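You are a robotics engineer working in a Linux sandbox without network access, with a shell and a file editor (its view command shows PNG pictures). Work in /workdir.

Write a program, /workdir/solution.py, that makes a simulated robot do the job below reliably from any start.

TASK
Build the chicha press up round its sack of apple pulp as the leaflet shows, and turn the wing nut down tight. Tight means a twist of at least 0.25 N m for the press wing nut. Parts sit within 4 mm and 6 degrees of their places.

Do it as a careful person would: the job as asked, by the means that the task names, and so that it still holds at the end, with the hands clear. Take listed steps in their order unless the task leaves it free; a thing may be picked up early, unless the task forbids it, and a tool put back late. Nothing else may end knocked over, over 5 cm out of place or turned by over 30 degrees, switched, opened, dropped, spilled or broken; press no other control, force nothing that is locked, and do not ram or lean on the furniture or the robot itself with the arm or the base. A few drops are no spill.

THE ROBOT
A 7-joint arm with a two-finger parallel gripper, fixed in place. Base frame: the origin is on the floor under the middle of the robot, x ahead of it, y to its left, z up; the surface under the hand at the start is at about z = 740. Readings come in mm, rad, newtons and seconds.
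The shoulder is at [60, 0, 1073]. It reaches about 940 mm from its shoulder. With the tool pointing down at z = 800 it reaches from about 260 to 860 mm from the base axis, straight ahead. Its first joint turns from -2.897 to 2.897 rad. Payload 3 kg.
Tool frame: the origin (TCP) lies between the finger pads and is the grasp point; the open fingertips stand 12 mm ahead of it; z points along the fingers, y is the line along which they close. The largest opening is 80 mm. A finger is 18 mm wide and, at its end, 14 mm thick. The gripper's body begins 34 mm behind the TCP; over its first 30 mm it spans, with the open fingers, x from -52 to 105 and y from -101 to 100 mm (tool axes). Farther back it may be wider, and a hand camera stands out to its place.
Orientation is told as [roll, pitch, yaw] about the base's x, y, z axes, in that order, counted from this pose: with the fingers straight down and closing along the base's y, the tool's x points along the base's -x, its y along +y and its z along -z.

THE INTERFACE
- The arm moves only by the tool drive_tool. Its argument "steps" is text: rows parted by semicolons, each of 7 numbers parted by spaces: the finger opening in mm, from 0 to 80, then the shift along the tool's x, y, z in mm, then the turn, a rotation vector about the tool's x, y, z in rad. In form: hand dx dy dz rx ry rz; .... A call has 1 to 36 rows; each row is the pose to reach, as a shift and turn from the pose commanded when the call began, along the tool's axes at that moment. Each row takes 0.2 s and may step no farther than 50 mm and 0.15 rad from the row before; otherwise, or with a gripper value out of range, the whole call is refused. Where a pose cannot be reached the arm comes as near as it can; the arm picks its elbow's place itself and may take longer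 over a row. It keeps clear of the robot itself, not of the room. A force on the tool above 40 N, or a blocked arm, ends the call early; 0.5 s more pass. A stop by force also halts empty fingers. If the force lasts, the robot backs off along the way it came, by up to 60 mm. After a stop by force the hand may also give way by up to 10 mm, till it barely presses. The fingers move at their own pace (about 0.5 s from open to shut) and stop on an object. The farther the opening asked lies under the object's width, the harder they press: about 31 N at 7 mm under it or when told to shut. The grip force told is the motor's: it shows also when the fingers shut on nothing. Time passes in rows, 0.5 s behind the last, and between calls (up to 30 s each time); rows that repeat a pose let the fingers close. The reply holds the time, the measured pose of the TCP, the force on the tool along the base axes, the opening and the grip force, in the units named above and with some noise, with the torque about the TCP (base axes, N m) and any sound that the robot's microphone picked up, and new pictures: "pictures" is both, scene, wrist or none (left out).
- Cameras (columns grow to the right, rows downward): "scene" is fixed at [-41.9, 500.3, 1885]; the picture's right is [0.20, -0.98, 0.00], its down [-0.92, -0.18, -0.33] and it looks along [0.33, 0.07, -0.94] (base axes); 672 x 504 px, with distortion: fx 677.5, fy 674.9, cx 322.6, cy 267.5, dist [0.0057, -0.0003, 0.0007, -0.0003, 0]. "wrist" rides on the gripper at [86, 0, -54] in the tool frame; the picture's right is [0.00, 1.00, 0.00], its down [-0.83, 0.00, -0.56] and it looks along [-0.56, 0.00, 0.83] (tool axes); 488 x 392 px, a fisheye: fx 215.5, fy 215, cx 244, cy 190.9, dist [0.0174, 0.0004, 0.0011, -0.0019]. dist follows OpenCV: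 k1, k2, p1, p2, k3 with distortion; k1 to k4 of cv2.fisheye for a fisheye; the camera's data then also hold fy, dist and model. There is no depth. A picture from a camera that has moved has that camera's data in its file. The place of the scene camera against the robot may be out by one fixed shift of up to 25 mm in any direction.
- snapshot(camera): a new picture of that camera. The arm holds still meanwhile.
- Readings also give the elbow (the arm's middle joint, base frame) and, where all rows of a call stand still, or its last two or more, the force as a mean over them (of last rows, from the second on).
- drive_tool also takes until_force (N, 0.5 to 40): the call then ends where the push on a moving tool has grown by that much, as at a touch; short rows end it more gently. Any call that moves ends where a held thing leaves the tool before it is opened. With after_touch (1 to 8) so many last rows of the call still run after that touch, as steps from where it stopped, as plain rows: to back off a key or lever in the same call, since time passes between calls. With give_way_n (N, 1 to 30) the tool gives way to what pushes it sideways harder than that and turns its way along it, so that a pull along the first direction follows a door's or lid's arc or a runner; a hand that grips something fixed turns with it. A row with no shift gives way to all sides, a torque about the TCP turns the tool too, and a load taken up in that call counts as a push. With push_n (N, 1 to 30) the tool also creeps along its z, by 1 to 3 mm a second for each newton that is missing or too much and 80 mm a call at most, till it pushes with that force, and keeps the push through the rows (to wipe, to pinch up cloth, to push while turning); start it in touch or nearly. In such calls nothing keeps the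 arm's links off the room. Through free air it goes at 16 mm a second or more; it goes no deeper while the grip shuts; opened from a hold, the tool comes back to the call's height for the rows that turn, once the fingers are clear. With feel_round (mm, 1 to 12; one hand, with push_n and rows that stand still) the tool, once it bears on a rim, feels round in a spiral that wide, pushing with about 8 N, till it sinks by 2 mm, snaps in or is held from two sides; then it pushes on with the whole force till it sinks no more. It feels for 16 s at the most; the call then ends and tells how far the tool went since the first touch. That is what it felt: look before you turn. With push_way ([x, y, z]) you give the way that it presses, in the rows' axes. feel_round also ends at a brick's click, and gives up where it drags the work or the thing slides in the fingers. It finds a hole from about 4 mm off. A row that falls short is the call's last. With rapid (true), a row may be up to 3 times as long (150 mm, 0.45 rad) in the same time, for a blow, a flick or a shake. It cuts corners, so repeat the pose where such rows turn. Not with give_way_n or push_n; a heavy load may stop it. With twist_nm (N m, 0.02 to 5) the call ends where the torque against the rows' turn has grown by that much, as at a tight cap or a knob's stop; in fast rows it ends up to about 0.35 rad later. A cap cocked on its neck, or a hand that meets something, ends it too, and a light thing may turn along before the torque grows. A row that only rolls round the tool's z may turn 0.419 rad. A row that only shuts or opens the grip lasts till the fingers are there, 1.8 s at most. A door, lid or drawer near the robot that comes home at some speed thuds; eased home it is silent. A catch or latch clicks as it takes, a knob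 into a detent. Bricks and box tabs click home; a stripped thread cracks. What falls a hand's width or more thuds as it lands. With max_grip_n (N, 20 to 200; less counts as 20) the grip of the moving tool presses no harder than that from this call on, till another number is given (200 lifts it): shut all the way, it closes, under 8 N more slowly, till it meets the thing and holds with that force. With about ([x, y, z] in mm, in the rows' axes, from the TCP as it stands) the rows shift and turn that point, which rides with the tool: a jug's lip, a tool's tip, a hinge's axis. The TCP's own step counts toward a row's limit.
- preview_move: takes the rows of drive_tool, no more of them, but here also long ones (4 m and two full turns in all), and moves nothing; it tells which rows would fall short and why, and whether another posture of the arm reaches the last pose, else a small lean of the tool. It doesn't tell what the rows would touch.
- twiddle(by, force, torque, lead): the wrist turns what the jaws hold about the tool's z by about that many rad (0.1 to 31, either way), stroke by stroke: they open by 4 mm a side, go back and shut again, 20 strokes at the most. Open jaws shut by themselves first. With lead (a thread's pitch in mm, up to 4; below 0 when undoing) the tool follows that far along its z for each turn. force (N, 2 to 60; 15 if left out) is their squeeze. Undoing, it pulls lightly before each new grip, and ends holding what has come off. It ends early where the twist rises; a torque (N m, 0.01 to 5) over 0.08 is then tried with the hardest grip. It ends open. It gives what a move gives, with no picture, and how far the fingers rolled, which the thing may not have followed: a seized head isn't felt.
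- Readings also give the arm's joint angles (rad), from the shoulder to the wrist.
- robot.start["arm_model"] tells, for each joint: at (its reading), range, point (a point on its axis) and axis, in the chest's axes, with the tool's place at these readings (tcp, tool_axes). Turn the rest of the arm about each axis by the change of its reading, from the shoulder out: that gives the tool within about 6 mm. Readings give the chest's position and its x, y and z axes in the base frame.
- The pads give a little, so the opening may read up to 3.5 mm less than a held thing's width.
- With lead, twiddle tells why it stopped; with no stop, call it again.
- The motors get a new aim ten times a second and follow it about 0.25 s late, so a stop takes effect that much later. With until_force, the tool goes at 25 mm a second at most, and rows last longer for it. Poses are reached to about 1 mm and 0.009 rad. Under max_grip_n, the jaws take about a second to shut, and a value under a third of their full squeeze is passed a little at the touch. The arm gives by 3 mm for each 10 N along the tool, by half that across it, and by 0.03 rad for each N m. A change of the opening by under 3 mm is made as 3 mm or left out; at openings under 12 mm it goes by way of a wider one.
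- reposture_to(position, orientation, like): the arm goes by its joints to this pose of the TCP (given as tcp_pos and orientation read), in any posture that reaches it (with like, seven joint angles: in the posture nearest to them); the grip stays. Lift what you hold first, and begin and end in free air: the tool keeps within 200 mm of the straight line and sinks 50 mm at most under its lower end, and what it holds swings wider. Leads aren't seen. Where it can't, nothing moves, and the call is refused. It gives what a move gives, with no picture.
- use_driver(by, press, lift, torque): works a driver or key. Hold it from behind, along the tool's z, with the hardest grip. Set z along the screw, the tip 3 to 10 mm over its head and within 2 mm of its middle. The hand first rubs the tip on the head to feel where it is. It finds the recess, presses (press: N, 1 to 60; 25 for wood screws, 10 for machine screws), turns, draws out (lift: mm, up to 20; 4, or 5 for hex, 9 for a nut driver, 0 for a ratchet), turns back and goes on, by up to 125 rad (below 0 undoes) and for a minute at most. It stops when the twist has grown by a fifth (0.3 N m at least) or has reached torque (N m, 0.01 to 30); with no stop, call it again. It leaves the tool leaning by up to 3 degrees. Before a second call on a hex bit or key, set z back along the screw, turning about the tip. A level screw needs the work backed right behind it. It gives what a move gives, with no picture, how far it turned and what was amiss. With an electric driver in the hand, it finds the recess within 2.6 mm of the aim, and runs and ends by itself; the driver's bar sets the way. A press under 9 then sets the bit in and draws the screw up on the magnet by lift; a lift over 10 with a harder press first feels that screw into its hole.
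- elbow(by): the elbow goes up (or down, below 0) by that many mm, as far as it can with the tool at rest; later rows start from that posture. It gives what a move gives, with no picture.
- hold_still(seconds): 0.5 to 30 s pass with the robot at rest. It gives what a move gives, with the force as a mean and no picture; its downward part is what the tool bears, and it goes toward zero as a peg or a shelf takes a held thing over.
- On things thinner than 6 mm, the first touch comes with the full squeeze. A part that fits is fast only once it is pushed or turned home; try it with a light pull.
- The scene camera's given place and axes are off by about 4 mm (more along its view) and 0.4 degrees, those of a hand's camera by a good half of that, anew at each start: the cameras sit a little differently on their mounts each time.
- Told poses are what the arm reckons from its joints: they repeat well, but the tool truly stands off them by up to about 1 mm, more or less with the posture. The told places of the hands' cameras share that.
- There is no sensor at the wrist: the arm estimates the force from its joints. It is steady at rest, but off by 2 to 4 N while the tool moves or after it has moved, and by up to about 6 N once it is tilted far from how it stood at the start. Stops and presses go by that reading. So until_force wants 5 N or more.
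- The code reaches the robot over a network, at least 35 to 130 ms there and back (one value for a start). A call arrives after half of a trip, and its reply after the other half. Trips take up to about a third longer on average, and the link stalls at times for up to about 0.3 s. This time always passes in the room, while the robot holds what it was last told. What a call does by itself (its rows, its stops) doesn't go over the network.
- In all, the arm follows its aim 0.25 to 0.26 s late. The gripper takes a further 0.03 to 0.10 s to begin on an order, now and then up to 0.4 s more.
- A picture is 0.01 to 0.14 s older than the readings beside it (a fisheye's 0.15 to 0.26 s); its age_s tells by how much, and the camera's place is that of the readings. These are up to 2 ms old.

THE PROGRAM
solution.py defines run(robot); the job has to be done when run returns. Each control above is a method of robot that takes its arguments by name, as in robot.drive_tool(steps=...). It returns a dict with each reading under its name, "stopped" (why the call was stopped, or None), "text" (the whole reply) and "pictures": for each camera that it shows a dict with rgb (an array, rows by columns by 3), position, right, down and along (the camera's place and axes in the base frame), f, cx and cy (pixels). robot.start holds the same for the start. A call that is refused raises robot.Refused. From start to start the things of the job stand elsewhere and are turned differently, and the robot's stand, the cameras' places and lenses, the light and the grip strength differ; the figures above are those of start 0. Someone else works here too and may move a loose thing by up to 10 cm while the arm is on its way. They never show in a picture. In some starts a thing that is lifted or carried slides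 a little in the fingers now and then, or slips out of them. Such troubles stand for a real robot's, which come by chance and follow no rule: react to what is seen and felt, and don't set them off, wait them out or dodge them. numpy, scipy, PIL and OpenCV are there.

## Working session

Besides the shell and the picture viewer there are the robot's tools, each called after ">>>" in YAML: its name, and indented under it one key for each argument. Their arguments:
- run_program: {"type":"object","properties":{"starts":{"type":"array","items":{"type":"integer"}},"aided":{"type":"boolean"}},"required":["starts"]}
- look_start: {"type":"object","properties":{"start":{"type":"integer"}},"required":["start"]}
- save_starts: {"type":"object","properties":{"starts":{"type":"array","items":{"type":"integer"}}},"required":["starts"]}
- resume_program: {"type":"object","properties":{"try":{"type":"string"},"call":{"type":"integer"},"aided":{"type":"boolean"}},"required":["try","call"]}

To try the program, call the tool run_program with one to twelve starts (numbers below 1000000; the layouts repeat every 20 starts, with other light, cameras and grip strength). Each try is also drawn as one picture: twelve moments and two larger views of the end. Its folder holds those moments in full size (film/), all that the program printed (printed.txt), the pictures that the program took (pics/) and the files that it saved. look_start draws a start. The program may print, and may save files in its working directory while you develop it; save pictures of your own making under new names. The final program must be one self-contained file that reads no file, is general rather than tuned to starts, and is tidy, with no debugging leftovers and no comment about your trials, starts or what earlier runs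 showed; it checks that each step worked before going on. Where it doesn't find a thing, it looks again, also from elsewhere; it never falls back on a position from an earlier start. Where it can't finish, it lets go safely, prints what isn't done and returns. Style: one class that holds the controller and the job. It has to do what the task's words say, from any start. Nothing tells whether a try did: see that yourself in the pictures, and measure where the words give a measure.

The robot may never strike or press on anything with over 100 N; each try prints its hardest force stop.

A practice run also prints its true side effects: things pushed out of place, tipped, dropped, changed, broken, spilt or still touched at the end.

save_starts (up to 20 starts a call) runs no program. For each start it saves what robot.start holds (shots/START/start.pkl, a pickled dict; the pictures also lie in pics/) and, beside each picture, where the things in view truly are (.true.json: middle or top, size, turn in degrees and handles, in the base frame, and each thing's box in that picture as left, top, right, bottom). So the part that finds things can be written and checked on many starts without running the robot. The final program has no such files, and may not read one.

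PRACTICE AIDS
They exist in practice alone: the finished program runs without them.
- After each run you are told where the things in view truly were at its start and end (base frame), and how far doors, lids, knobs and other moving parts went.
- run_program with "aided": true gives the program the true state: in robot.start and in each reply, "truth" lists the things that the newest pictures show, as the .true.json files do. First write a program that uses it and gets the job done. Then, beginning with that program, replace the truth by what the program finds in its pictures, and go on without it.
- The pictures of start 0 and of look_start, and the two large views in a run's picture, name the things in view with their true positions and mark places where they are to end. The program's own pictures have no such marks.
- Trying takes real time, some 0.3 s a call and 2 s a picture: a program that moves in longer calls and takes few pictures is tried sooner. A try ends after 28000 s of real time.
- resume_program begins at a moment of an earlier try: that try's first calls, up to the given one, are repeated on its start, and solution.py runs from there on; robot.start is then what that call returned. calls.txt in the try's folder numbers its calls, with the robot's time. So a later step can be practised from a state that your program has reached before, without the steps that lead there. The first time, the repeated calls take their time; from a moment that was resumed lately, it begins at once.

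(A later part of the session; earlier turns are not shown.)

>>> save_starts:
  starts: [20,21,22,23,24,25,26,27,28,29,30,31,32,33,34,35,36,37,38,39]

```text
shots/20: start.pkl, pics/000_scene.true.json, pics/000_wrist.true.json
shots/21: start.pkl, pics/000_scene.true.json, pics/000_wrist.true.json
shots/22: start.pkl, pics/000_scene.true.json, pics/000_wrist.true.json
shots/23: start.pkl, pics/000_scene.true.json, pics/000_wrist.true.json
shots/24: start.pkl, pics/000_scene.true.json, pics/000_wrist.true.json
shots/25: start.pkl, pics/000_scene.true.json, pics/000_wrist.true.json
shots/26: start.pkl, pics/000_scene.true.json, pics/000_wrist.true.json
shots/27: start.pkl, pics/000_scene.true.json, pics/000_wrist.true.json
shots/28: start.pkl, pics/000_scene.true.json, pics/000_wrist.true.json
shots/29: start.pkl, pics/000_scene.true.json, pics/000_wrist.true.json
shots/30: start.pkl, pics/000_scene.true.json, pics/000_wrist.true.json
shots/31: start.pkl, pics/000_scene.true.json, pics/000_wrist.true.json
shots/32: start.pkl, pics/000_scene.true.json, pics/000_wrist.true.json
shots/33: start.pkl, pics/000_scene.true.json, pics/000_wrist.true.json
shots/34: start.pkl, pics/000_scene.true.json, pics/000_wrist.true.json
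shots/35: start.pkl, pics/000_scene.true.json, pics/000_wrist.true.json
shots/36: start.pkl, pics/000_scene.true.json, pics/000_wrist.true.json
shots/37: start.pkl, pics/000_scene.true.json, pics/000_wrist.true.json
shots/38: start.pkl, pics/000_scene.true.json, pics/000_wrist.true.json
shots/39: start.pkl, pics/000_scene.true.json, pics/000_wrist.true.json
```

View /workdir/runs/002_start17/pics/000_scene.png

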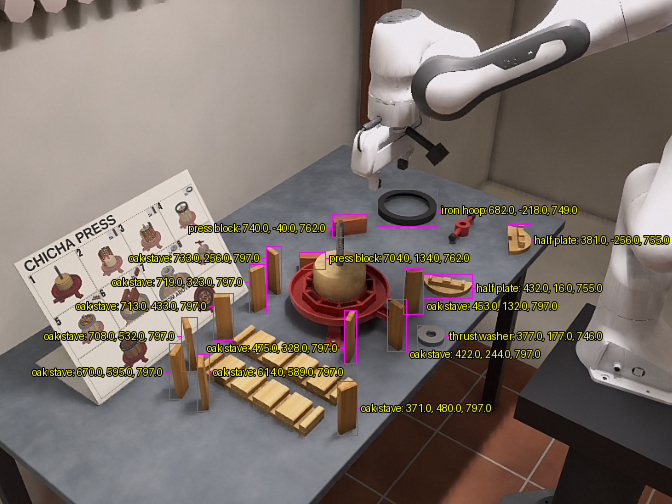

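```bash
cd /workdir; python3 -c "
import json,collections,pickle
for i in range(20,40):
    T={}
    for c in ['scene','wrist']:
        d=json.load(open(f'shots/{i}/pics/000_{c}.true.json'))
        for t in d['things']:
            T[(t['name'],tuple(t['centre']))]=t
    s=pickle.load(open(f'shots/{i}/start.pkl','rb'))
    print(i,len(T),s['tcp_pos'],s['pictures']['scene']['position'],s['pictures']['scene']['f'],[t['centre'] for t in T.values() if t['name']=='iron hoop'])
    for k,t in T.items():
        if t['tilt']!=0 or t['foot_top_z'][0]>741 or set(t)-{'name','centre','size','yaw','tilt','foot_top_z','box'}: print('    ',{a:b for a,b in t.items() if a not in ('box','size')})
"
```

```text
20 16 [386.3, 137.7, 1098.4] [   4.3  360.9 1902. ] 688.2 [[692.0, 358.0, 749.0]]
     {'name': 'oak stave', 'centre': [173.0, 428.0, 757.0], 'yaw': 44.0, 'tilt': 90, 'foot_top_z': [752.0, 763.0]}
21 16 [507.4, 213.8, 1132.7] [ 190.2  -53.7 2295.2] 696.2 [[674.0, -149.0, 749.0]]
22 16 [118.9, 391.8, 1116.9] [  36.7  403.7 2290.1] 710.0 [[863.0, -137.0, 749.0]]
23 16 [33.9, 439.5, 1101.6] [ 210.5  539.3 1927.8] 449.8 [[475.0, -158.0, 749.0]]
24 16 [384.6, 314.4, 1177.8] [ 116.5  760.7 2290.4] 656.2 [[704.0, -101.0, 749.0]]
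25 16 [308.9, 467.0, 1090.0] [-140.5  686.3 1764.5] 615.4 [[769.0, 357.0, 749.0]]
     {'name': 'oak stave', 'centre': [137.0, 713.0, 756.0], 'yaw': 139.0, 'tilt': 90, 'foot_top_z': [740.0, 772.0]}
26 16 [240.0, 506.1, 1171.7] [ 282.2   24.4 1941.6] 606.7 [[647.0, -194.0, 749.0]]
27 16 [109.8, 503.3, 1178.4] [ 169.5  363.9 1975.4] 504.9 [[614.0, -134.0, 749.0]]
28 16 [294.4, 387.1, 1105.6] [ 122.6  408.9 1938.5] 477.8 [[698.0, 242.0, 749.0]]
29 16 [248.4, -387.0, 1107.8] [ 298.5 -183.7 1974.7] 554.9 [[-135.0, -608.0, 749.0]]
     {'name': 'oak stave', 'centre': [353.0, -404.0, 784.0], 'yaw': -90.0, 'tilt': 44, 'foot_top_z': [739.0, 829.0]}
     {'name': 'oak stave', 'centre': [409.0, -378.0, 745.0], 'yaw': -155.0, 'tilt': 90, 'foot_top_z': [740.0, 751.0]}
30 16 [343.7, 175.5, 1184.2] [ 224.   857.8 1631.4] 652.1 [[575.0, -114.0, 749.0]]
     {'name': 'oak stave', 'centre': [683.0, 238.0, 756.0], 'yaw': 78.0, 'tilt': 90, 'foot_top_z': [740.0, 772.0]}
31 16 [398.2, 132.5, 1171.7] [ 233.7   14.8 1990.9] 677.4 [[387.0, -680.0, 749.0]]
32 16 [333.9, 449.2, 1101.1] [ 627.9 -510.1 1443.7] 583.1 [[722.0, 220.0, 749.0]]
33 16 [320.7, -203.5, 1105.2] [ 259.5  138.  1932.1] 465.2 [[617.0, -439.0, 749.0]]
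     {'name': 'oak stave', 'centre': [360.0, -112.0, 809.0], 'yaw': -53.0, 'tilt': 0, 'foot_top_z': [752.0, 867.0]}
     {'name': 'oak stave', 'centre': [383.0, 102.0, 753.0], 'yaw': 69.0, 'tilt': 90, 'foot_top_z': [740.0, 767.0]}
     {'name': 'oak stave', 'centre': [497.0, -225.0, 745.0], 'yaw': -177.0, 'tilt': 90, 'foot_top_z': [740.0, 751.0]}
34 16 [426.2, 13.2, 1131.1] [ 178.6  353.1 1921.9] 689.9 [[861.0, 168.0, 749.0]]
     {'name': 'oak stave', 'centre': [347.0, 423.0, 777.0], 'yaw': 47.0, 'tilt': 67, 'foot_top_z': [749.0, 805.0]}
     {'name': 'oak stave', 'centre': [375.0, 400.0, 774.0], 'yaw': -121.0, 'tilt': 68, 'foot_top_z': [745.0, 802.0]}
35 16 [333.7, 197.6, 1153.5] [ 181.2  817.  1794.2] 528.6 [[605.0, -84.0, 749.0]]
36 16 [316.6, 271.1, 1160.8] [ 161.   579.5 1952.3] 517.7 [[592.0, -63.0, 749.0]]
37 16 [380.8, 172.7, 1187.0] [ 224.4  298.4 1969.6] 626.6 [[682.0, -218.0, 749.0]]
38 16 [494.9, -90.1, 1118.3] [ 248.7 1018.5 1705.9] 601.7 [[579.0, 6.0, 749.0]]
39 16 [486.0, -116.9, 1126.1] [ 427.4  278.6 2279.5] 659.6 [[322.0, -594.0, 749.0]]
```

```bash
cd /workdir; cat > cam.py <<'E'
import numpy as np, cv2, json, pickle, glob
from scipy.spatial.transform import Rotation as Rot
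def axes(c):
    M=np.array([c['right'],c['down'],c['along']],float); u,s,v=np.linalg.svd(M); return u@v
def project(c,P):
    q=(np.asarray(P,float)-c['position'])@axes(c).T
    k=c['dist']
    if c['model']=='fisheye':
        r=np.hypot(q[...,0],q[...,1])+1e-9; t=np.arctan2(r,q[...,2]); t2=t*t
        s=t*(1+t2*(k[0]+t2*(k[1]+t2*(k[2]+t2*k[3]))))/r
        x,y=q[...,0]*s,q[...,1]*s
    else:
        a,b=q[...,0]/q[...,2],q[...,1]/q[...,2]; r2=a*a+b*b; s=1+r2*(k[0]+r2*(k[1]+r2*k[4]))
        x=a*s+2*k[2]*a*b+k[3]*(r2+2*a*a); y=b*s+k[2]*(r2+2*b*b)+2*k[3]*a*b
    return np.stack([c['f']*x+c['cx'],c['fy']*y+c['cy']],-1)
def ray(c,uv):
    uv=np.asarray(uv,float); x=(uv[...,0]-c['cx'])/c['f']; y=(uv[...,1]-c['cy'])/c['fy']; k=c['dist']
    if c['model']=='fisheye':
        r=np.hypot(x,y)+1e-9; t=r.copy()
        for _ in range(8):
            t2=t*t; t=r/(1+t2*(k[0]+t2*(k[1]+t2*(k[2]+t2*k[3]))))
        d=np.stack([x/r*np.sin(t),y/r*np.sin(t),np.cos(t)],-1)
    else:
        a,b=x,y
        for _ in range(8):
            r2=a*a+b*b; s=1+r2*(k[0]+r2*(k[1]+r2*k[4]))
            a,b=(x-2*k[2]*a*b-k[3]*(r2+2*a*a))/s,(y-k[2]*(r2+2*b*b)-2*k[3]*a*b)/s
        d=np.stack([a,b,np.ones_like(a)],-1); d/=np.linalg.norm(d,axis=-1,keepdims=True)
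    return d@axes(c)
def onz(c,uv,z):
    d=ray(c,uv); p=np.array(c['position']); return p+d*((z-p[2])/d[...,2])[...,None]
def tri(cs,uvs):
    A=np.zeros((3,3));b=np.zeros(3)
    for c,uv in zip(cs,uvs):
        d=ray(c,uv);M=np.eye(3)-np.outer(d,d);A+=M;b+=M@c['position']
    return np.linalg.solve(A,b)
def start(i): return pickle.load(open(f'/workdir/shots/{i}/start.pkl','rb'))
def truth(i):
    T={}
    for c in ['scene','wrist']:
        for t in json.load(open(f'/workdir/shots/{i}/pics/000_{c}.true.json'))['things']: T[(t['name'],tuple(t['centre']))]=t
    return list(T.values())
def loadpic(path):
    c=json.load(open(path[:-4]+'.json')); c['rgb']=cv2.imread(path)[:,:,::-1].copy(); c['position']=np.array(c['position']); return c
def plane(c,o,ex,ey,w,h,res):
    u,v=np.meshgrid(np.arange(-w/2,w/2,res),np.arange(-h/2,h/2,res))
    uv=project(c,np.array(o)+u[...,None]*np.array(ex)+v[...,None]*np.array(ey)).astype(np.float32)
    return cv2.remap(c['rgb'],uv[...,0],uv[...,1],cv2.INTER_CUBIC)
def save(n,im): cv2.imwrite('/workdir/v/'+n,np.ascontiguousarray(im[:,:,::-1]) if im.ndim==3 else im)
E
python3 -c "
from cam import *
a=start(17)['pictures']['scene']; b=start(37)['pictures']['scene']
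save('a.png',np.hstack([a['rgb'],b['rgb']]))
"
```

```text
(no output)
```

View /workdir/v/a.png

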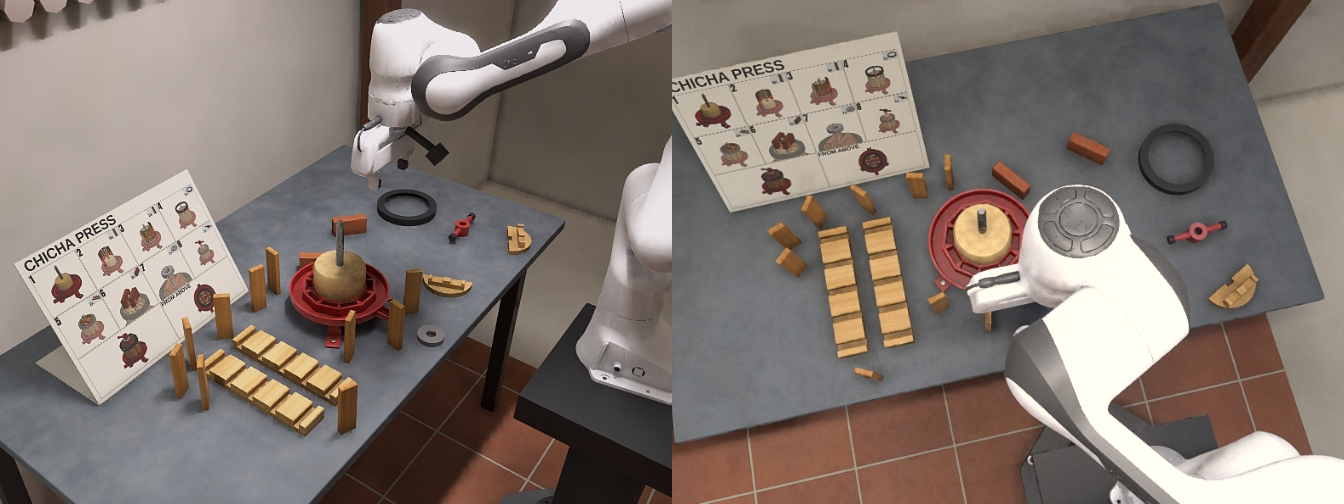

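```bash
cd /workdir; python3 -c "
from cam import *
np.set_printoptions(precision=1,suppress=True)
a=start(17)['pictures']['scene']; b=start(37)['pictures']['scene']
for n,u,v in [('spindle top',(340,223),(983-672,213)),('spindle at sack',(340,264),(982-672,230)),('leaf TR',(188,170),(897-672,33)),('leaf BR',(247,291),(929-672,167)),('leaf BL',(99,404),(731-672,211)),('nut',(462,226),(1197-672,232)),('bolt',(332,341),(942-672,283))]:
    print(n,tri([a,b],[u,v]))
for i in [1,15,18,6,10,30,21]:
    s=start(i)['pictures']['scene']; print(i,onz(s,(0,0),740))
a=start(10)['pictures']['scene']; b=start(30)['pictures']['scene']
save('a.png',np.hstack([a['rgb'],b['rgb']]))
"
```

```text
spindle top [564.2 241.1 995.3]
spindle at sack [563.9 243.2 900.2]
leaf TR [ 896.8  315.7 1034.9]
leaf BR [757.5 314.1 783.5]
leaf BL [748.3 716.9 785.8]
nut [ 501.5 -172.2  797.9]
bolt [512.1 336.5 789. ]
1 [1025.6 1021.3  740. ]
15 [-174.6 3216.8  740. ]
18 [1077.7 1128.2  740. ]
6 [1319.9 1048.9  740. ]
10 [3860.5 -844.1  740. ]
30 [1596.9 -312.7  740. ]
21 [ 497.3 1451.8  740. ]
```

```bash
cd /workdir; cat > explib.py <<'E'
import numpy as np, pickle, time
from scipy.spatial.transform import Rotation as Rot
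R0=np.diag([-1.,1,-1])
def rz(a): return Rot.from_rotvec([0,0,a]).as_matrix()
def ry(a): return Rot.from_rotvec([0,a,0]).as_matrix()
class X:
    def __init__(s,robot):
        s.r=robot; s.log=[]; s.take(robot.start); s.g=80
    def take(s,o):
        s.o=o; s.p=np.array(o['tcp_pos'],float); s.R=Rot.from_euler('xyz',o['orientation']).as_matrix()@R0
        s.log.append(o); return o
    def go(s,p,R=None,g=None,step=40,hold=0,**kw):
        R=s.R if R is None else R
        if g is not None: s.g=g
        d=s.R.T@(np.array(p,float)-s.p); w=Rot.from_matrix(s.R.T@R).as_rotvec()
        n=int(max(1,np.ceil(np.linalg.norm(d)/step),np.ceil(np.linalg.norm(w)/.14)))
        rows=[np.r_[s.g,d*k/n,w*k/n] for k in list(range(1,n+1))+[n]*hold]
        o=s.take(s.r.drive_tool(steps=';'.join(' '.join('%.4f'%v for v in r) for r in rows),**kw))
        print('go',np.round(p,1),'err',np.round(s.p-p,1),np.round(Rot.from_matrix(s.R@R.T).as_rotvec(),3),'F',o['contact_force'],o['stopped'],'t',o['time'],'g',o['grip_width'],o['grip_force'],o['joint angles'])
        return o
    def snap(s,cam='wrist'):
        return s.take(s.r.snapshot(camera=cam))
    def save(s): pickle.dump(s.log,open('log.pkl','wb'))
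E
cat explib.py > solution.py; cat >> solution.py <<'E'
def run(robot):
    x=X(robot)
    print([m for m in dir(robot) if not m.startswith('_')])
    c=np.array([570,236,0.])
    for yaw in [0,-1.2,-2.4,0,1.2,2.4,0]:
        R=rz(yaw)@R0
        p=c+[0,0,1050]-rz(yaw)@np.array([20,0,0])
        o=x.go(p,R); o=x.go(p,R); o=x.snap()
    print(o['text'])
    for p in [(560,500,1050),(640,400,1050),(640,600,1050),(560,0,1000),(500,-150,950),(400,-150,900)]:
        x.go(p,R0); x.snap()
    o=robot.preview_move(steps='80 -900 0 0 0 0 0'); print(o)
    o=x.snap('scene'); print(o.keys())
    x.save()
E
```

```text
(no output)
```

>>> run_program:
  starts: [17]
  aided: true

```text
start 17: the program crashed; ended at 2 s after 3 calls; force stops 0; side effects: none; picture: runs/004_start17/film.png
truly, at the start (base frame, mm): oak stave middle [614.0, 589.0, 797.0], turned 133.0 degrees; oak stave middle [713.0, 433.0, 797.0], turned -136.0 degrees; oak stave middle [453.0, 132.0, 797.0], turned -133.0 degrees; oak stave middle [422.0, 244.0, 797.0], turned -12.0 degrees; oak stave middle [670.0, 595.0, 797.0], turned 113.0 degrees; oak stave middle [719.0, 323.0, 797.0], turned 76.0 degrees; oak stave middle [475.0, 328.0, 797.0], turned -74.0 degrees; oak stave middle [708.0, 532.0, 797.0], turned -31.0 degrees; oak stave middle [371.0, 480.0, 797.0], turned 67.0 degrees; oak stave middle [733.0, 256.0, 797.0], turned -11.0 degrees; iron hoop middle [682.0, -218.0, 749.0], turned 20.0 degrees; half plate middle [432.0, 16.0, 755.0], turned 21.0 degrees; press block middle [704.0, 134.0, 762.0], turned 127.0 degrees; half plate middle [381.0, -256.0, 755.0], turned 118.0 degrees; press block middle [740.0, -40.0, 762.0], turned -40.0 degrees; thrust washer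 middle [377.0, 177.0, 746.0], turned -37.0 degrees
truly, at the end (base frame, mm): oak stave middle [614.0, 589.0, 797.0], turned 133.0 degrees; oak stave middle [713.0, 433.0, 797.0], turned -136.0 degrees; oak stave middle [453.0, 132.0, 797.0], turned -133.0 degrees; oak stave middle [422.0, 244.0, 797.0], turned -12.0 degrees; oak stave middle [670.0, 595.0, 797.0], turned 113.0 degrees; oak stave middle [719.0, 323.0, 797.0], turned 76.0 degrees; oak stave middle [475.0, 328.0, 797.0], turned -74.0 degrees; oak stave middle [708.0, 532.0, 797.0], turned -31.0 degrees; oak stave middle [371.0, 480.0, 797.0], turned 67.0 degrees; oak stave middle [733.0, 256.0, 797.0], turned -11.0 degrees; iron hoop middle [682.0, -218.0, 749.0], turned 20.0 degrees; half plate middle [432.0, 16.0, 755.0], turned 21.0 degrees; press block middle [704.0, 134.0, 762.0], turned 127.0 degrees; half plate middle [381.0, -256.0, 755.0], turned 118.0 degrees; press block middle [740.0, -40.0, 762.0], turned -40.0 degrees; thrust washer middle [377.0, 177.0, 746.0], turned -37.0 degrees
['Refused', 'start']
go [ 550.  236. 1050.] err [0.1 0.  0.2] [-0.002  0.002  0.   ] F [0.8, 0.1, -0.5] None t 1.2 g 80.0 0.1 [0.419, 0.012, 0.03, 2.11, -0.002, 1.023, 0.449]
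go [ 550.  236. 1050.] err [-0.2 -0.3 -0.3] [0. 0. 0.] F [1.0, 0.7, -0.2] None t 1.9 g 80.0 0.1 [0.419, 0.009, 0.03, 2.114, 0.0, 1.018, 0.449]
Traceback (most recent call last):
  File "solution.py", line 31, in run
    o=x.go(p,R); o=x.go(p,R); o=x.snap()
                                ~~~~~~^^
  File "solution.py", line 22, in snap
    return s.take(s.r.snapshot(camera=cam))
           ~~~~~~^^^^^^^^^^^^^^^^^^^^^^^^^^
  File "solution.py", line 10, in take
    s.o=o; s.p=np.array(o['tcp_pos'],float); s.R=Rot.from_euler('xyz',o['orientation']).as_matrix()@R0
                        ~^^^^^^^^^^^
KeyError: 'tcp_pos'
```

```bash
cd /workdir; python3 - <<'E'
for f in ['explib.py','solution.py']:
    t=open(f).read()
    t=t.replace("return s.take(s.r.snapshot(camera=cam))","o=s.r.snapshot(camera=cam); o['pose']=(s.p,s.R); s.log.append(o); return o")
    open(f,'w').write(t)
E
```

```text
(no output)
```

>>> run_program:
  starts: [17]
  aided: true

```text
start 17: the program ran to its end; ended at 40 s after 35 calls; force stops 0; side effects: none; picture: runs/005_start17/film.png
truly, at the start (base frame, mm): oak stave middle [614.0, 589.0, 797.0], turned 133.0 degrees; oak stave middle [713.0, 433.0, 797.0], turned -136.0 degrees; oak stave middle [453.0, 132.0, 797.0], turned -133.0 degrees; oak stave middle [422.0, 244.0, 797.0], turned -12.0 degrees; oak stave middle [670.0, 595.0, 797.0], turned 113.0 degrees; oak stave middle [719.0, 323.0, 797.0], turned 76.0 degrees; oak stave middle [475.0, 328.0, 797.0], turned -74.0 degrees; oak stave middle [708.0, 532.0, 797.0], turned -31.0 degrees; oak stave middle [371.0, 480.0, 797.0], turned 67.0 degrees; oak stave middle [733.0, 256.0, 797.0], turned -11.0 degrees; iron hoop middle [682.0, -218.0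, 749.0], turned 20.0 degrees; half plate middle [432.0, 16.0, 755.0], turned 21.0 degrees; press block middle [704.0, 134.0, 762.0], turned 127.0 degrees; half plate middle [381.0, -256.0, 755.0], turned 118.0 degrees; press block middle [740.0, -40.0, 762.0], turned -40.0 degrees; thrust washer middle [377.0, 177.0, 746.0], turned -37.0 degrees
truly, at the end (base frame, mm): oak stave middle [614.0, 589.0, 797.0], turned 133.0 degrees; oak stave middle [713.0, 433.0, 797.0], turned -136.0 degrees; oak stave middle [453.0, 132.0, 797.0], turned -133.0 degrees; oak stave middle [422.0, 244.0, 797.0], turned -12.0 degrees; oak stave middle [670.0, 595.0, 797.0], turned 113.0 degrees; oak stave middle [719.0, 323.0, 797.0], turned 76.0 degrees; oak stave middle [475.0, 328.0, 797.0], turned -74.0 degrees; oak stave middle [708.0, 532.0, 797.0], turned -31.0 degrees; oak stave middle [371.0, 480.0, 797.0], turned 67.0 degrees; oak stave middle [733.0, 256.0, 797.0], turned -11.0 degrees; iron hoop middle [682.0, -218.0, 749.0], turned 20.0 degrees; half plate middle [432.0, 16.0, 755.0], turned 21.0 degrees; press block middle [704.0, 134.0, 762.0], turned 127.0 degrees; half plate middle [381.0, -256.0, 755.0], turned 118.0 degrees; press block middle [740.0, -40.0, 762.0], turned -40.0 degrees; thrust washer middle [377.0, 177.0, 746.0], turned -37.0 degrees
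ose from here)', 'would fall short': 'row 1 (row 1: the arm is stretched; short by 449.0 mm and 0.0 rad; no clear posture reaches the last pose from here)', 'truth': [{'name': 'oak stave', 'centre': [614.0, 589.0, 797.0], 'size': [32.0, 11.0, 115.0], 'yaw': 133.0, 'tilt': 0, 'foot_top_z': [740.0, 855.0]}, {'name': 'oak stave', 'centre': [713.0, 433.0, 797.0], 'size': [32.0, 11.0, 115.0], 'yaw': -136.0, 'tilt': 0, 'foot_top_z': [740.0, 855.0]}, {'name': 'oak stave', 'centre': [453.0, 132.0, 797.0], 'size': [32.0, 11.0, 115.0], 'yaw': -133.0, 'tilt': 0, 'foot_top_z': [740.0, 855.0]}, {'name': 'oak stave', 'centre': [422.0, 244.0, 797.0], 'size': [32.0, 11.0, 115.0], 'yaw': -12.0, 'tilt': 0, 'foot_top_z': [740.0, 855.0]}, {'name': 'oak stave', 'centre': [670.0, 595.0, 797.0], 'size': [32.0, 11.0, 115.0], 'yaw': 113.0, 'tilt': 0, 'foot_top_z': [740.0, 855.0]}, {'name': 'oak stave', 'centre': [719.0, 323.0, 797.0], 'size': [32.0, 11.0, 115.0], 'yaw': 76.0, 'tilt': 0, 'foot_top_z': [740.0, 855.0]}, {'name': 'oak stave', 'centre': [475.0, 328.0, 797.0], 'size': [32.0, 11.0, 115.0], 'yaw': -74.0, 'tilt': 0, 'foot_top_z': [740.0, 855.0]}, {'name': 'oak stave', 'centre': [708.0, 532.0, 797.0], 'size': [32.0, 11.0, 115.0], 'yaw': -31.0, 'tilt': 0, 'foot_top_z': [740.0, 855.0]}, {'name': 'oak stave', 'centre': [371.0, 480.0, 797.0], 'size': [32.0, 11.0, 115.0], 'yaw': 67.0, 'tilt': 0, 'foot_top_z': [740.0, 855.0]}, {'name': 'oak stave', 'centre': [733.0, 256.0, 797.0], 'size': [32.0, 11.0, 115.0], 'yaw': -11.0, 'tilt': 0, 'foot_top_z': [740.0, 855.0]}, {'name': 'iron hoop', 'centre': [682.0, -218.0, 749.0], 'size': [155.0, 155.0, 19.0], 'yaw': 20.0, 'tilt': 0, 'foot_top_z': [740.0, 759.0]}, {'name': 'half plate', 'centre': [432.0, 16.0, 755.0], 'size': [111.0, 55.0, 31.0], 'yaw': 21.0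, 'tilt': 0, 'foot_top_z': [740.0, 771.0]}, {'name': 'press block', 'centre': [704.0, 134.0, 762.0], 'size': [22.0, 84.0, 45.0], 'yaw': 127.0, 'tilt': 0, 'foot_top_z': [740.0, 785.0]}, {'name': 'half plate', 'centre': [381.0, -256.0, 755.0], 'size': [111.0, 55.0, 31.0], 'yaw': 118.0, 'tilt': 0, 'foot_top_z': [740.0, 771.0]}, {'name': 'press block', 'centre': [740.0, -40.0, 762.0], 'size': [22.0, 84.0, 45.0], 'yaw': -40.0, 'tilt': 0, 'foot_top_z': [740.0, 785.0]}, {'name': 'thrust washer', 'centre': [377.0, 177.0, 746.0], 'size': [56.0, 53.0, 12.0], 'yaw': -37.0, 'tilt': 0, 'foot_top_z': [740.0, 752.0]}], 'pictures': {}}
dict_keys(['stopped', 'text', 'taken', 'truth', 'pictures', 'pose'])
```

```bash
cd /workdir; ls runs/*/ runs/005*/pics
```

```text
runs/002_start17/:
pics

runs/004_start17/:
calls.txt
film
film.png
pics
printed.txt
solution.py

runs/005_start17/:
calls.txt
film
film.png
log.pkl
pics
printed.txt
solution.py

runs/005_start17/pics:
000_scene.json
000_scene.png
000_wrist.json
000_wrist.png
003_wrist.json
003_wrist.png
007_wrist.json
007_wrist.png
011_wrist.json
011_wrist.png
015_wrist.json
015_wrist.png
018_wrist.json
018_wrist.png
022_wrist.json
022_wrist.png
026_wrist.json
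026_wrist.png
028_wrist.json
028_wrist.png
030_wrist.json
030_wrist.png
033_wrist.json
033_wrist.png
035_wrist.json
035_wrist.png
038_wrist.json
038_wrist.png
040_wrist.json
040_wrist.png
042_scene.json
042_scene.png
```

```bash
cd /workdir; cut -c1-260 runs/005_start17/printed.txt | head -50; head -8 runs/005_start17/calls.txt | cut -c1-200; python3 -c "
from cam import *
fs=sorted(glob.glob('runs/005_start17/pics/*wrist.png'))
ims=[loadpic(f)['rgb'] for f in fs]
save('a.png',np.vstack([np.hstack([ims[k] for k in r]) for r in [(1,2,3),(5,6,8),(9,11,13)]]))
"
```

```text
['Refused', 'start']
go [ 550.  236. 1050.] err [0.1 0.  0.2] [-0.002  0.002  0.   ] F [0.8, 0.1, -0.5] None t 1.2 g 80.0 0.1 [0.419, 0.012, 0.03, 2.11, -0.002, 1.023, 0.449]
go [ 550.  236. 1050.] err [-0.2 -0.3 -0.3] [0. 0. 0.] F [1.0, 0.7, -0.2] None t 1.9 g 80.0 0.1 [0.419, 0.009, 0.03, 2.114, 0.0, 1.018, 0.449]
go [ 562.8  254.6 1050. ] err [0.2 0.1 0. ] [ 0.004 -0.001 -0.003] F [0.2, -0.4, 0.1] None t 4.4 g 80.0 0.1 [0.438, 0.066, 0.03, 2.042, 0.0, 1.031, 1.67]
go [ 562.8  254.6 1050. ] err [0.2 0.2 0.1] [ 0.003 -0.003  0.001] F [-0.1, -0.4, -0.6] None t 5.2 g 80.0 0.0 [0.44, 0.066, 0.03, 2.042, -0.002, 1.03, 1.669]
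go [ 584.7  249.5 1050. ] err [-0.8  0.2 -0.6] [-0.002  0.002 -0.   ] F [0.6, -0.5, -0.3] None t 10.6 g 80.0 0.0 [1.573, 1.532, -1.944, 1.862, 1.417, 1.916, 2.075]
go [ 584.7  249.5 1050. ] err [ 0.6 -0.   0.9] [-0.001  0.004  0.002] F [0.1, 0.1, -0.2] None t 11.4 g 80.0 0.1 [1.567, 1.527, -1.944, 1.857, 1.415, 1.916, 2.073]
go [ 550.  236. 1050.] err [-0.8  0.  -0.3] [-0.002 -0.004  0.005] F [1.2, -0.7, -0.4] None t 15.6 g 80.0 0.0 [1.749, 1.328, -1.861, 2.012, 1.225, 1.716, -0.33]
go [ 550.  236. 1050.] err [ 0.9 -0.5 -0.6] [ 0.    -0.003  0.002] F [-0.1, 0.1, 0.7] None t 16.4 g 80.0 0.1 [1.744, 1.326, -1.859, 2.009, 1.225, 1.716, -0.326]
go [ 562.8  217.4 1050. ] err [-0.5  0.3  0.1] [-0.001  0.006 -0.005] F [-0.3, 0.5, -0.5] None t 18.8 g 80.0 0.0 [1.735, 1.176, -1.794, 2.0, 1.117, 1.602, -1.511]
go [ 562.8  217.4 1050. ] err [ 0.1 -0.6  0.2] [ 0.005 -0.002  0.001] F [0.2, 1.0, -0.7] None t 19.6 g 80.0 0.1 [1.737, 1.175, -1.796, 2.007, 1.122, 1.595, -1.52]
go [ 584.7  222.5 1050. ] err [-0.1  0.6  0.3] [-0.002 -0.002  0.003] F [-0.7, -0.9, -0.3] None t 22.0 g 80.0 0.1 [1.705, 0.99, -1.684, 1.941, 0.986, 1.457, -2.639]
go [ 584.7  222.5 1050. ] err [-0.   0.  -0.2] [-0.005 -0.002 -0.   ] F [-0.1, -0.6, -0.9] None t 22.8 g 80.0 0.1 [1.703, 1.004, -1.689, 1.941, 0.997, 1.464, -2.642]
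go [ 550.  236. 1050.] err [ 0.2 -0.4  0. ] [ 0.     0.    -0.005] F [1.5, -0.1, -1.8] None t 27.2 g 80.0 0.0 [1.744, 1.325, -1.859, 2.007, 1.223, 1.719, -0.319]
go [ 550.  236. 1050.] err [-0.3  0.5  0.1] [0. 0. 0.] F [0.8, -1.0, -0.4] None t 27.9 g 80.0 0.1 [1.747, 1.325, -1.859, 2.007, 1.223, 1.719, -0.323]
taken
go [ 560  500 1050] err [ 0.  -0.6  0.1] [-0.005  0.002 -0.002] F [0.8, -0.5, -0.8] None t 30.0 g 80.0 0.1 [1.592, 1.312, -1.707, 1.292, 1.351, 1.772, 0.262]
go [ 640  400 1050] err [ 0.1  0.9 -0.8] [0.003 0.002 0.004] F [0.3, 1.0, -1.0] None t 31.4 g 80.0 0.1 [1.424, 1.293, -1.686, 1.311, 1.332, 1.751, 0.072]
go [ 640  600 1050] err [ -0.1 -75.    0.6] [ 0.002 -0.002  0.002] F [0.4, 0.9, -1.2] None t 33.1 g 80.0 0.0 [1.007, 1.295, -1.538, 0.44, 1.422, 1.803, 0.553]
go [ 560    0 1000] err [-2.1  0.3 -1.6] [0.007 0.001 0.002] F [0.4, 1.1, 0.4] None t 37.0 g 80.0 0.0 [1.477, 1.18, -1.765, 2.234, 1.15, 1.482, -0.78]
go [ 500 -150  950] err [-0.8 -0.1  0.5] [ 0.003 -0.    -0.003] F [1.2, 1.0, -1.1] None t 38.6 g 80.0 0.1 [1.237, 1.143, -1.696, 2.384, 1.187, 1.349, -1.126]
go [ 400 -150  900] err [0.1 0.3 0.1] [-0.009 -0.003 -0.003] F [1.1, 0.3, 0.8] None t 39.8 g 80.0 0.0 [1.4, 1.166, -1.677, 2.698, 1.295, 1.243, -1.272]
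{'stopped': None, 'text': 'would fall short: row 1 (row 1: the arm is stretched; short by 449.0 mm and 0.0 rad; no clear posture reaches the last pose from here)', 'would fall short': 'row 1 (row 1: the arm is stretched; short by 449.0 mm and 0.0 rad; no clear
dict_keys(['stopped', 'text', 'taken', 'truth', 'pictures', 'pose'])
1 1.2 s drive_tool
2 1.9 s drive_tool
3 2.0 s snapshot
4 4.4 s drive_tool
5 5.2 s drive_tool
6 5.2 s snapshot
7 10.6 s drive_tool
8 11.4 s drive_tool
```

View /workdir/v/a.png

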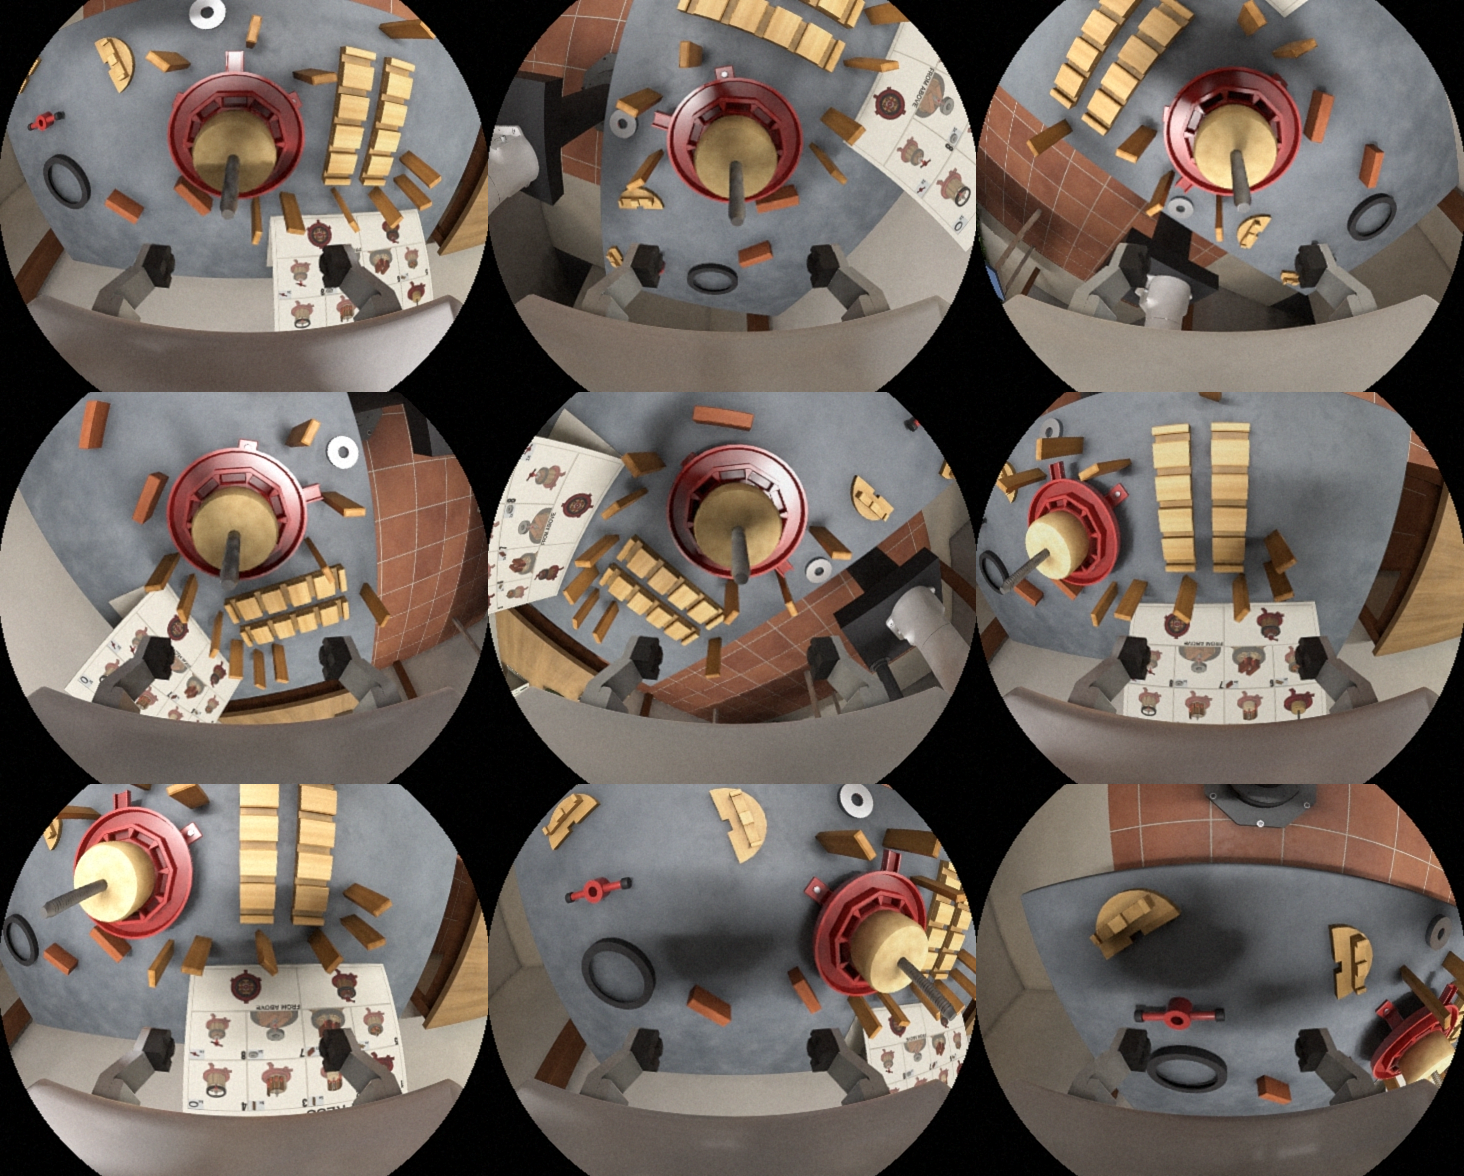

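```bash
cd /workdir; python3 -c "
from cam import *
np.set_printoptions(precision=1,suppress=True)
fs=sorted(glob.glob('runs/005_start17/pics/*wrist.png'))
c=[loadpic(f) for f in fs]
print('top',tri([c[1],c[2],c[3],c[5],c[6],c[9],c[11]],[(228,214),(737-488,219),(1243-976,204),(230,578-392),(741-488,579-392),(50,910-784),(950-488,1012-784)]))
print('bolt',tri([c[2],c[9],c[8]],[(724-488,74),(191,833-784),(1119-976,493-392)]))
print('leaf',onz(c[9],(190,964-784),742),onz(c[9],(385,964-784),742))
print('nut',tri([c[11],c[13]],[(595-488,891-784),(1179-976,1019-784)]))
print('fromabove',tri([c[9],c[8],c[2],c[1]],[(245,986-784),(1179-976,626-392),(889-488,103),(319,235)]))
print('fin',tri([c[9],c[8]],[(342,986-784),(1272-976,626-392)]))
print('p3',tri([c[9],c[8]],[(277,1080-784),(1196-976,706-392)]))
print('p4',tri([c[9],c[8],c[2]],[(215,1078-784),(1150-976,706-392),(957-488,190)]))
"
```

```text
top [580.4 220.9 961.4]
bolt [529.5 312.6 725.9]
leaf [774.  293.8 742. ] [770.6 722.1 742. ]
nut [ 517.9 -205.   759.9]
fromabove [807.2 405.4 775.6]
fin [818.4 613.8 765. ]
p3 [871.8 453.8 936.2]
p4 [894.1 353.2 929.4]
```

```bash
cd /workdir; cat > ortho.py <<'E'
from cam import *
import sys
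out=[]
for i in map(int,sys.argv[1:]):
    c=start(i)['pictures']['scene']
    # shift from truth boxes
    im=np.ascontiguousarray(plane(c,(500,0,740),(0,-1,0),(-1,0,0),1800,1200,2.5))
    for t in truth(i):
        x,y,z=t['centre']; cv2.circle(im,(int((900-y)/2.5),int((1100-x)/2.5)),2,(0,255,0),-1)
    for g in range(-800,900,200): cv2.putText(im,str(g),(int((900-g)/2.5),12),0,.4,(255,255,0)); cv2.line(im,(int((900-g)/2.5),0),(int((900-g)/2.5),20),(255,255,0))
    for g in range(0,1100,200): cv2.putText(im,str(g),(0,int((1100-g)/2.5)),0,.4,(255,255,0)); cv2.line(im,(0,int((1100-g)/2.5)),(30,int((1100-g)/2.5)),(255,255,0))
    out.append(im)
save('a.png',np.vstack([np.hstack(out[k:k+2]) for k in range(0,len(out),2)]))
E
python3 ortho.py 11 31 19 13
```

```text
(no output)
```

View /workdir/v/a.png

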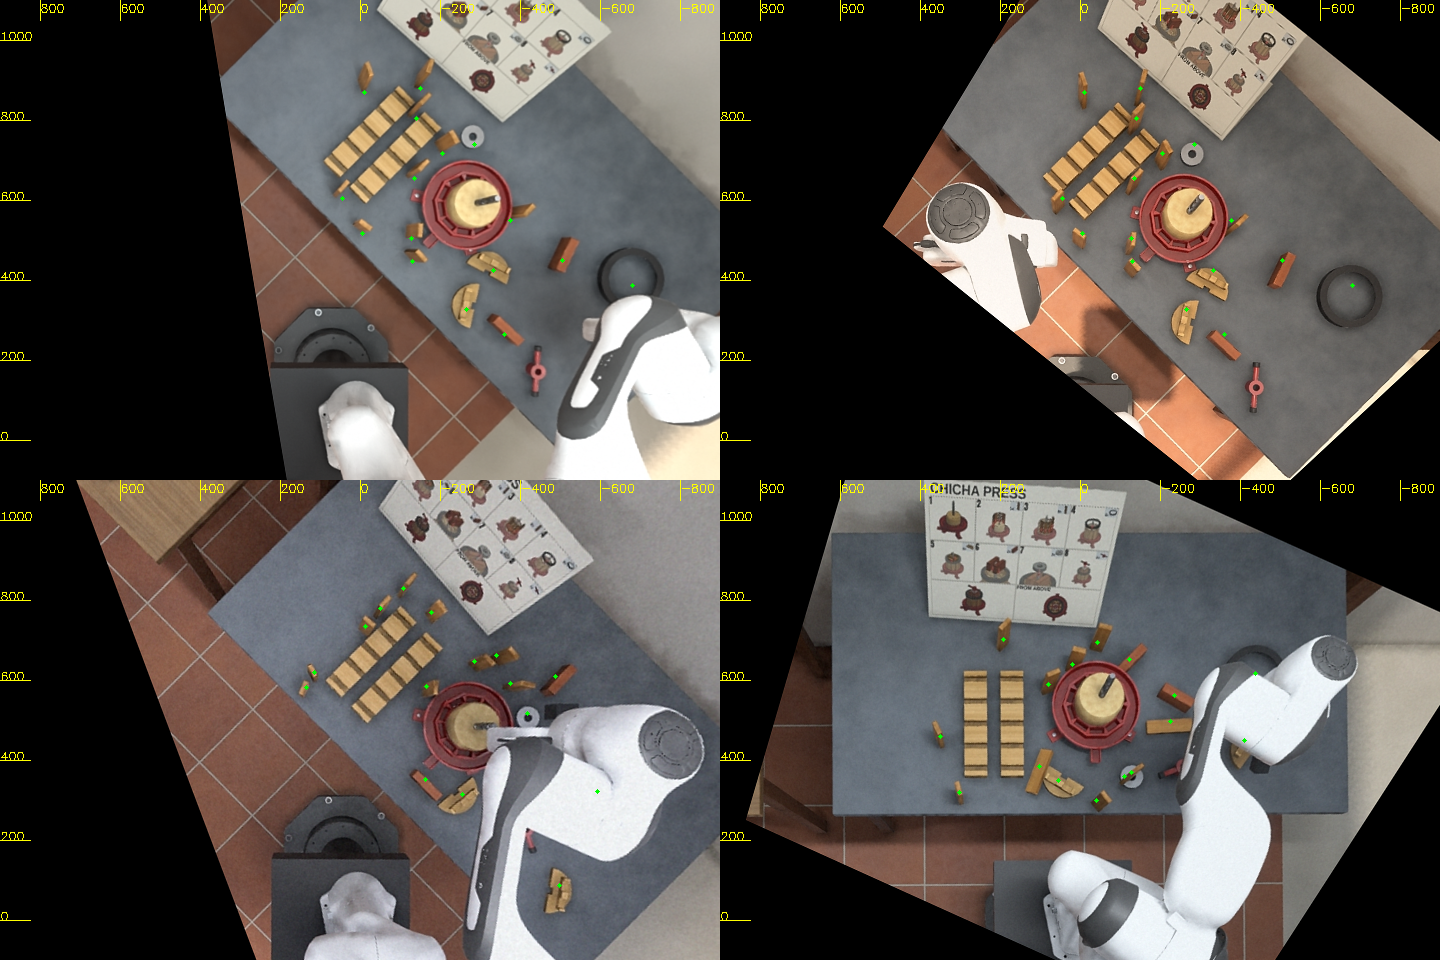

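```bash
cd /workdir; cat explib.py > solution.py; cat >> solution.py <<'E'
CAM=np.array([86,0,-54.])
def look(x,T,dist,pitch,yaw,off=34,up=None):
    R=rz(yaw)@ry(-np.radians(pitch))@R0
    a=np.radians(off); d=R@np.array([-np.sin(a),0,np.cos(a)])
    p=np.array(T)-dist*d-R@CAM
    if up: 
        x.go([*x.p[:2],up]); x.go([*p[:2],up],R)
    x.go(p,R,hold=1); x.snap()
def run(robot):
    x=X(robot)
    if robot.start['tcp_pos'][1]<0:
        pl=lambda y,s: np.array([745+s*.5,y,740+s*.866])
        x.go([600,100,1080],R0)
        for y in [320,222,123,25]: look(x,pl(y,225),135,26,0)
        for y in [25,123,222,320]: look(x,pl(y,140),135,22,0)
        for y in [270,75,90]: look(x,pl(y,50),150,4,0)
        for y in [320,222,123,25]: look(x,pl(y,225),100,10,0,off=15)
        for y in [25,123,222,320]: look(x,pl(y,140),110,10,0,off=15)
        look(x,pl(80,50),120,0,0,off=12)
    else:
        c=np.array([580,222,0.])
        for yaw in [0,-1.2,1.2,2.4]:
            R=rz(yaw)@R0
            x.go(c+[0,0,1000]-rz(yaw)@np.array([-10,0,0]),R,hold=1); x.snap()
        x.go(x.p+[0,0,50]); x.go([600,-100,1050],R0)
        look(x,[682,-218,750],170,0,0,off=0,up=950)
        look(x,[682,-218,750],170,0,0,off=34,up=950)
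        for yaw in [0,-1.5,1.5]:
            look(x,[518,-205,755],115,0,yaw,off=0,up=900)
            look(x,[518,-205,755],135,0,yaw,off=36)
        look(x,[518,-205,755],135,25,0,off=34,up=900)
        for yaw in [0.5,-1.05,2.05]:
            look(x,[381,-256,755],115,0,yaw,off=0,up=900)
            look(x,[381,-256,755],135,0,yaw,off=36)
        look(x,[381,-256,755],140,25,0.5,off=34,up=900)
        look(x,[377,177,750],150,0,0,off=0,up=950)
        look(x,[580,222,800],230,25,-1.2+np.pi/2+1.2,off=34,up=1050)
        look(x,[580,222,930],150,35,np.pi/2,off=34,up=1050)
    x.save()
E
```

```text
(no output)
```

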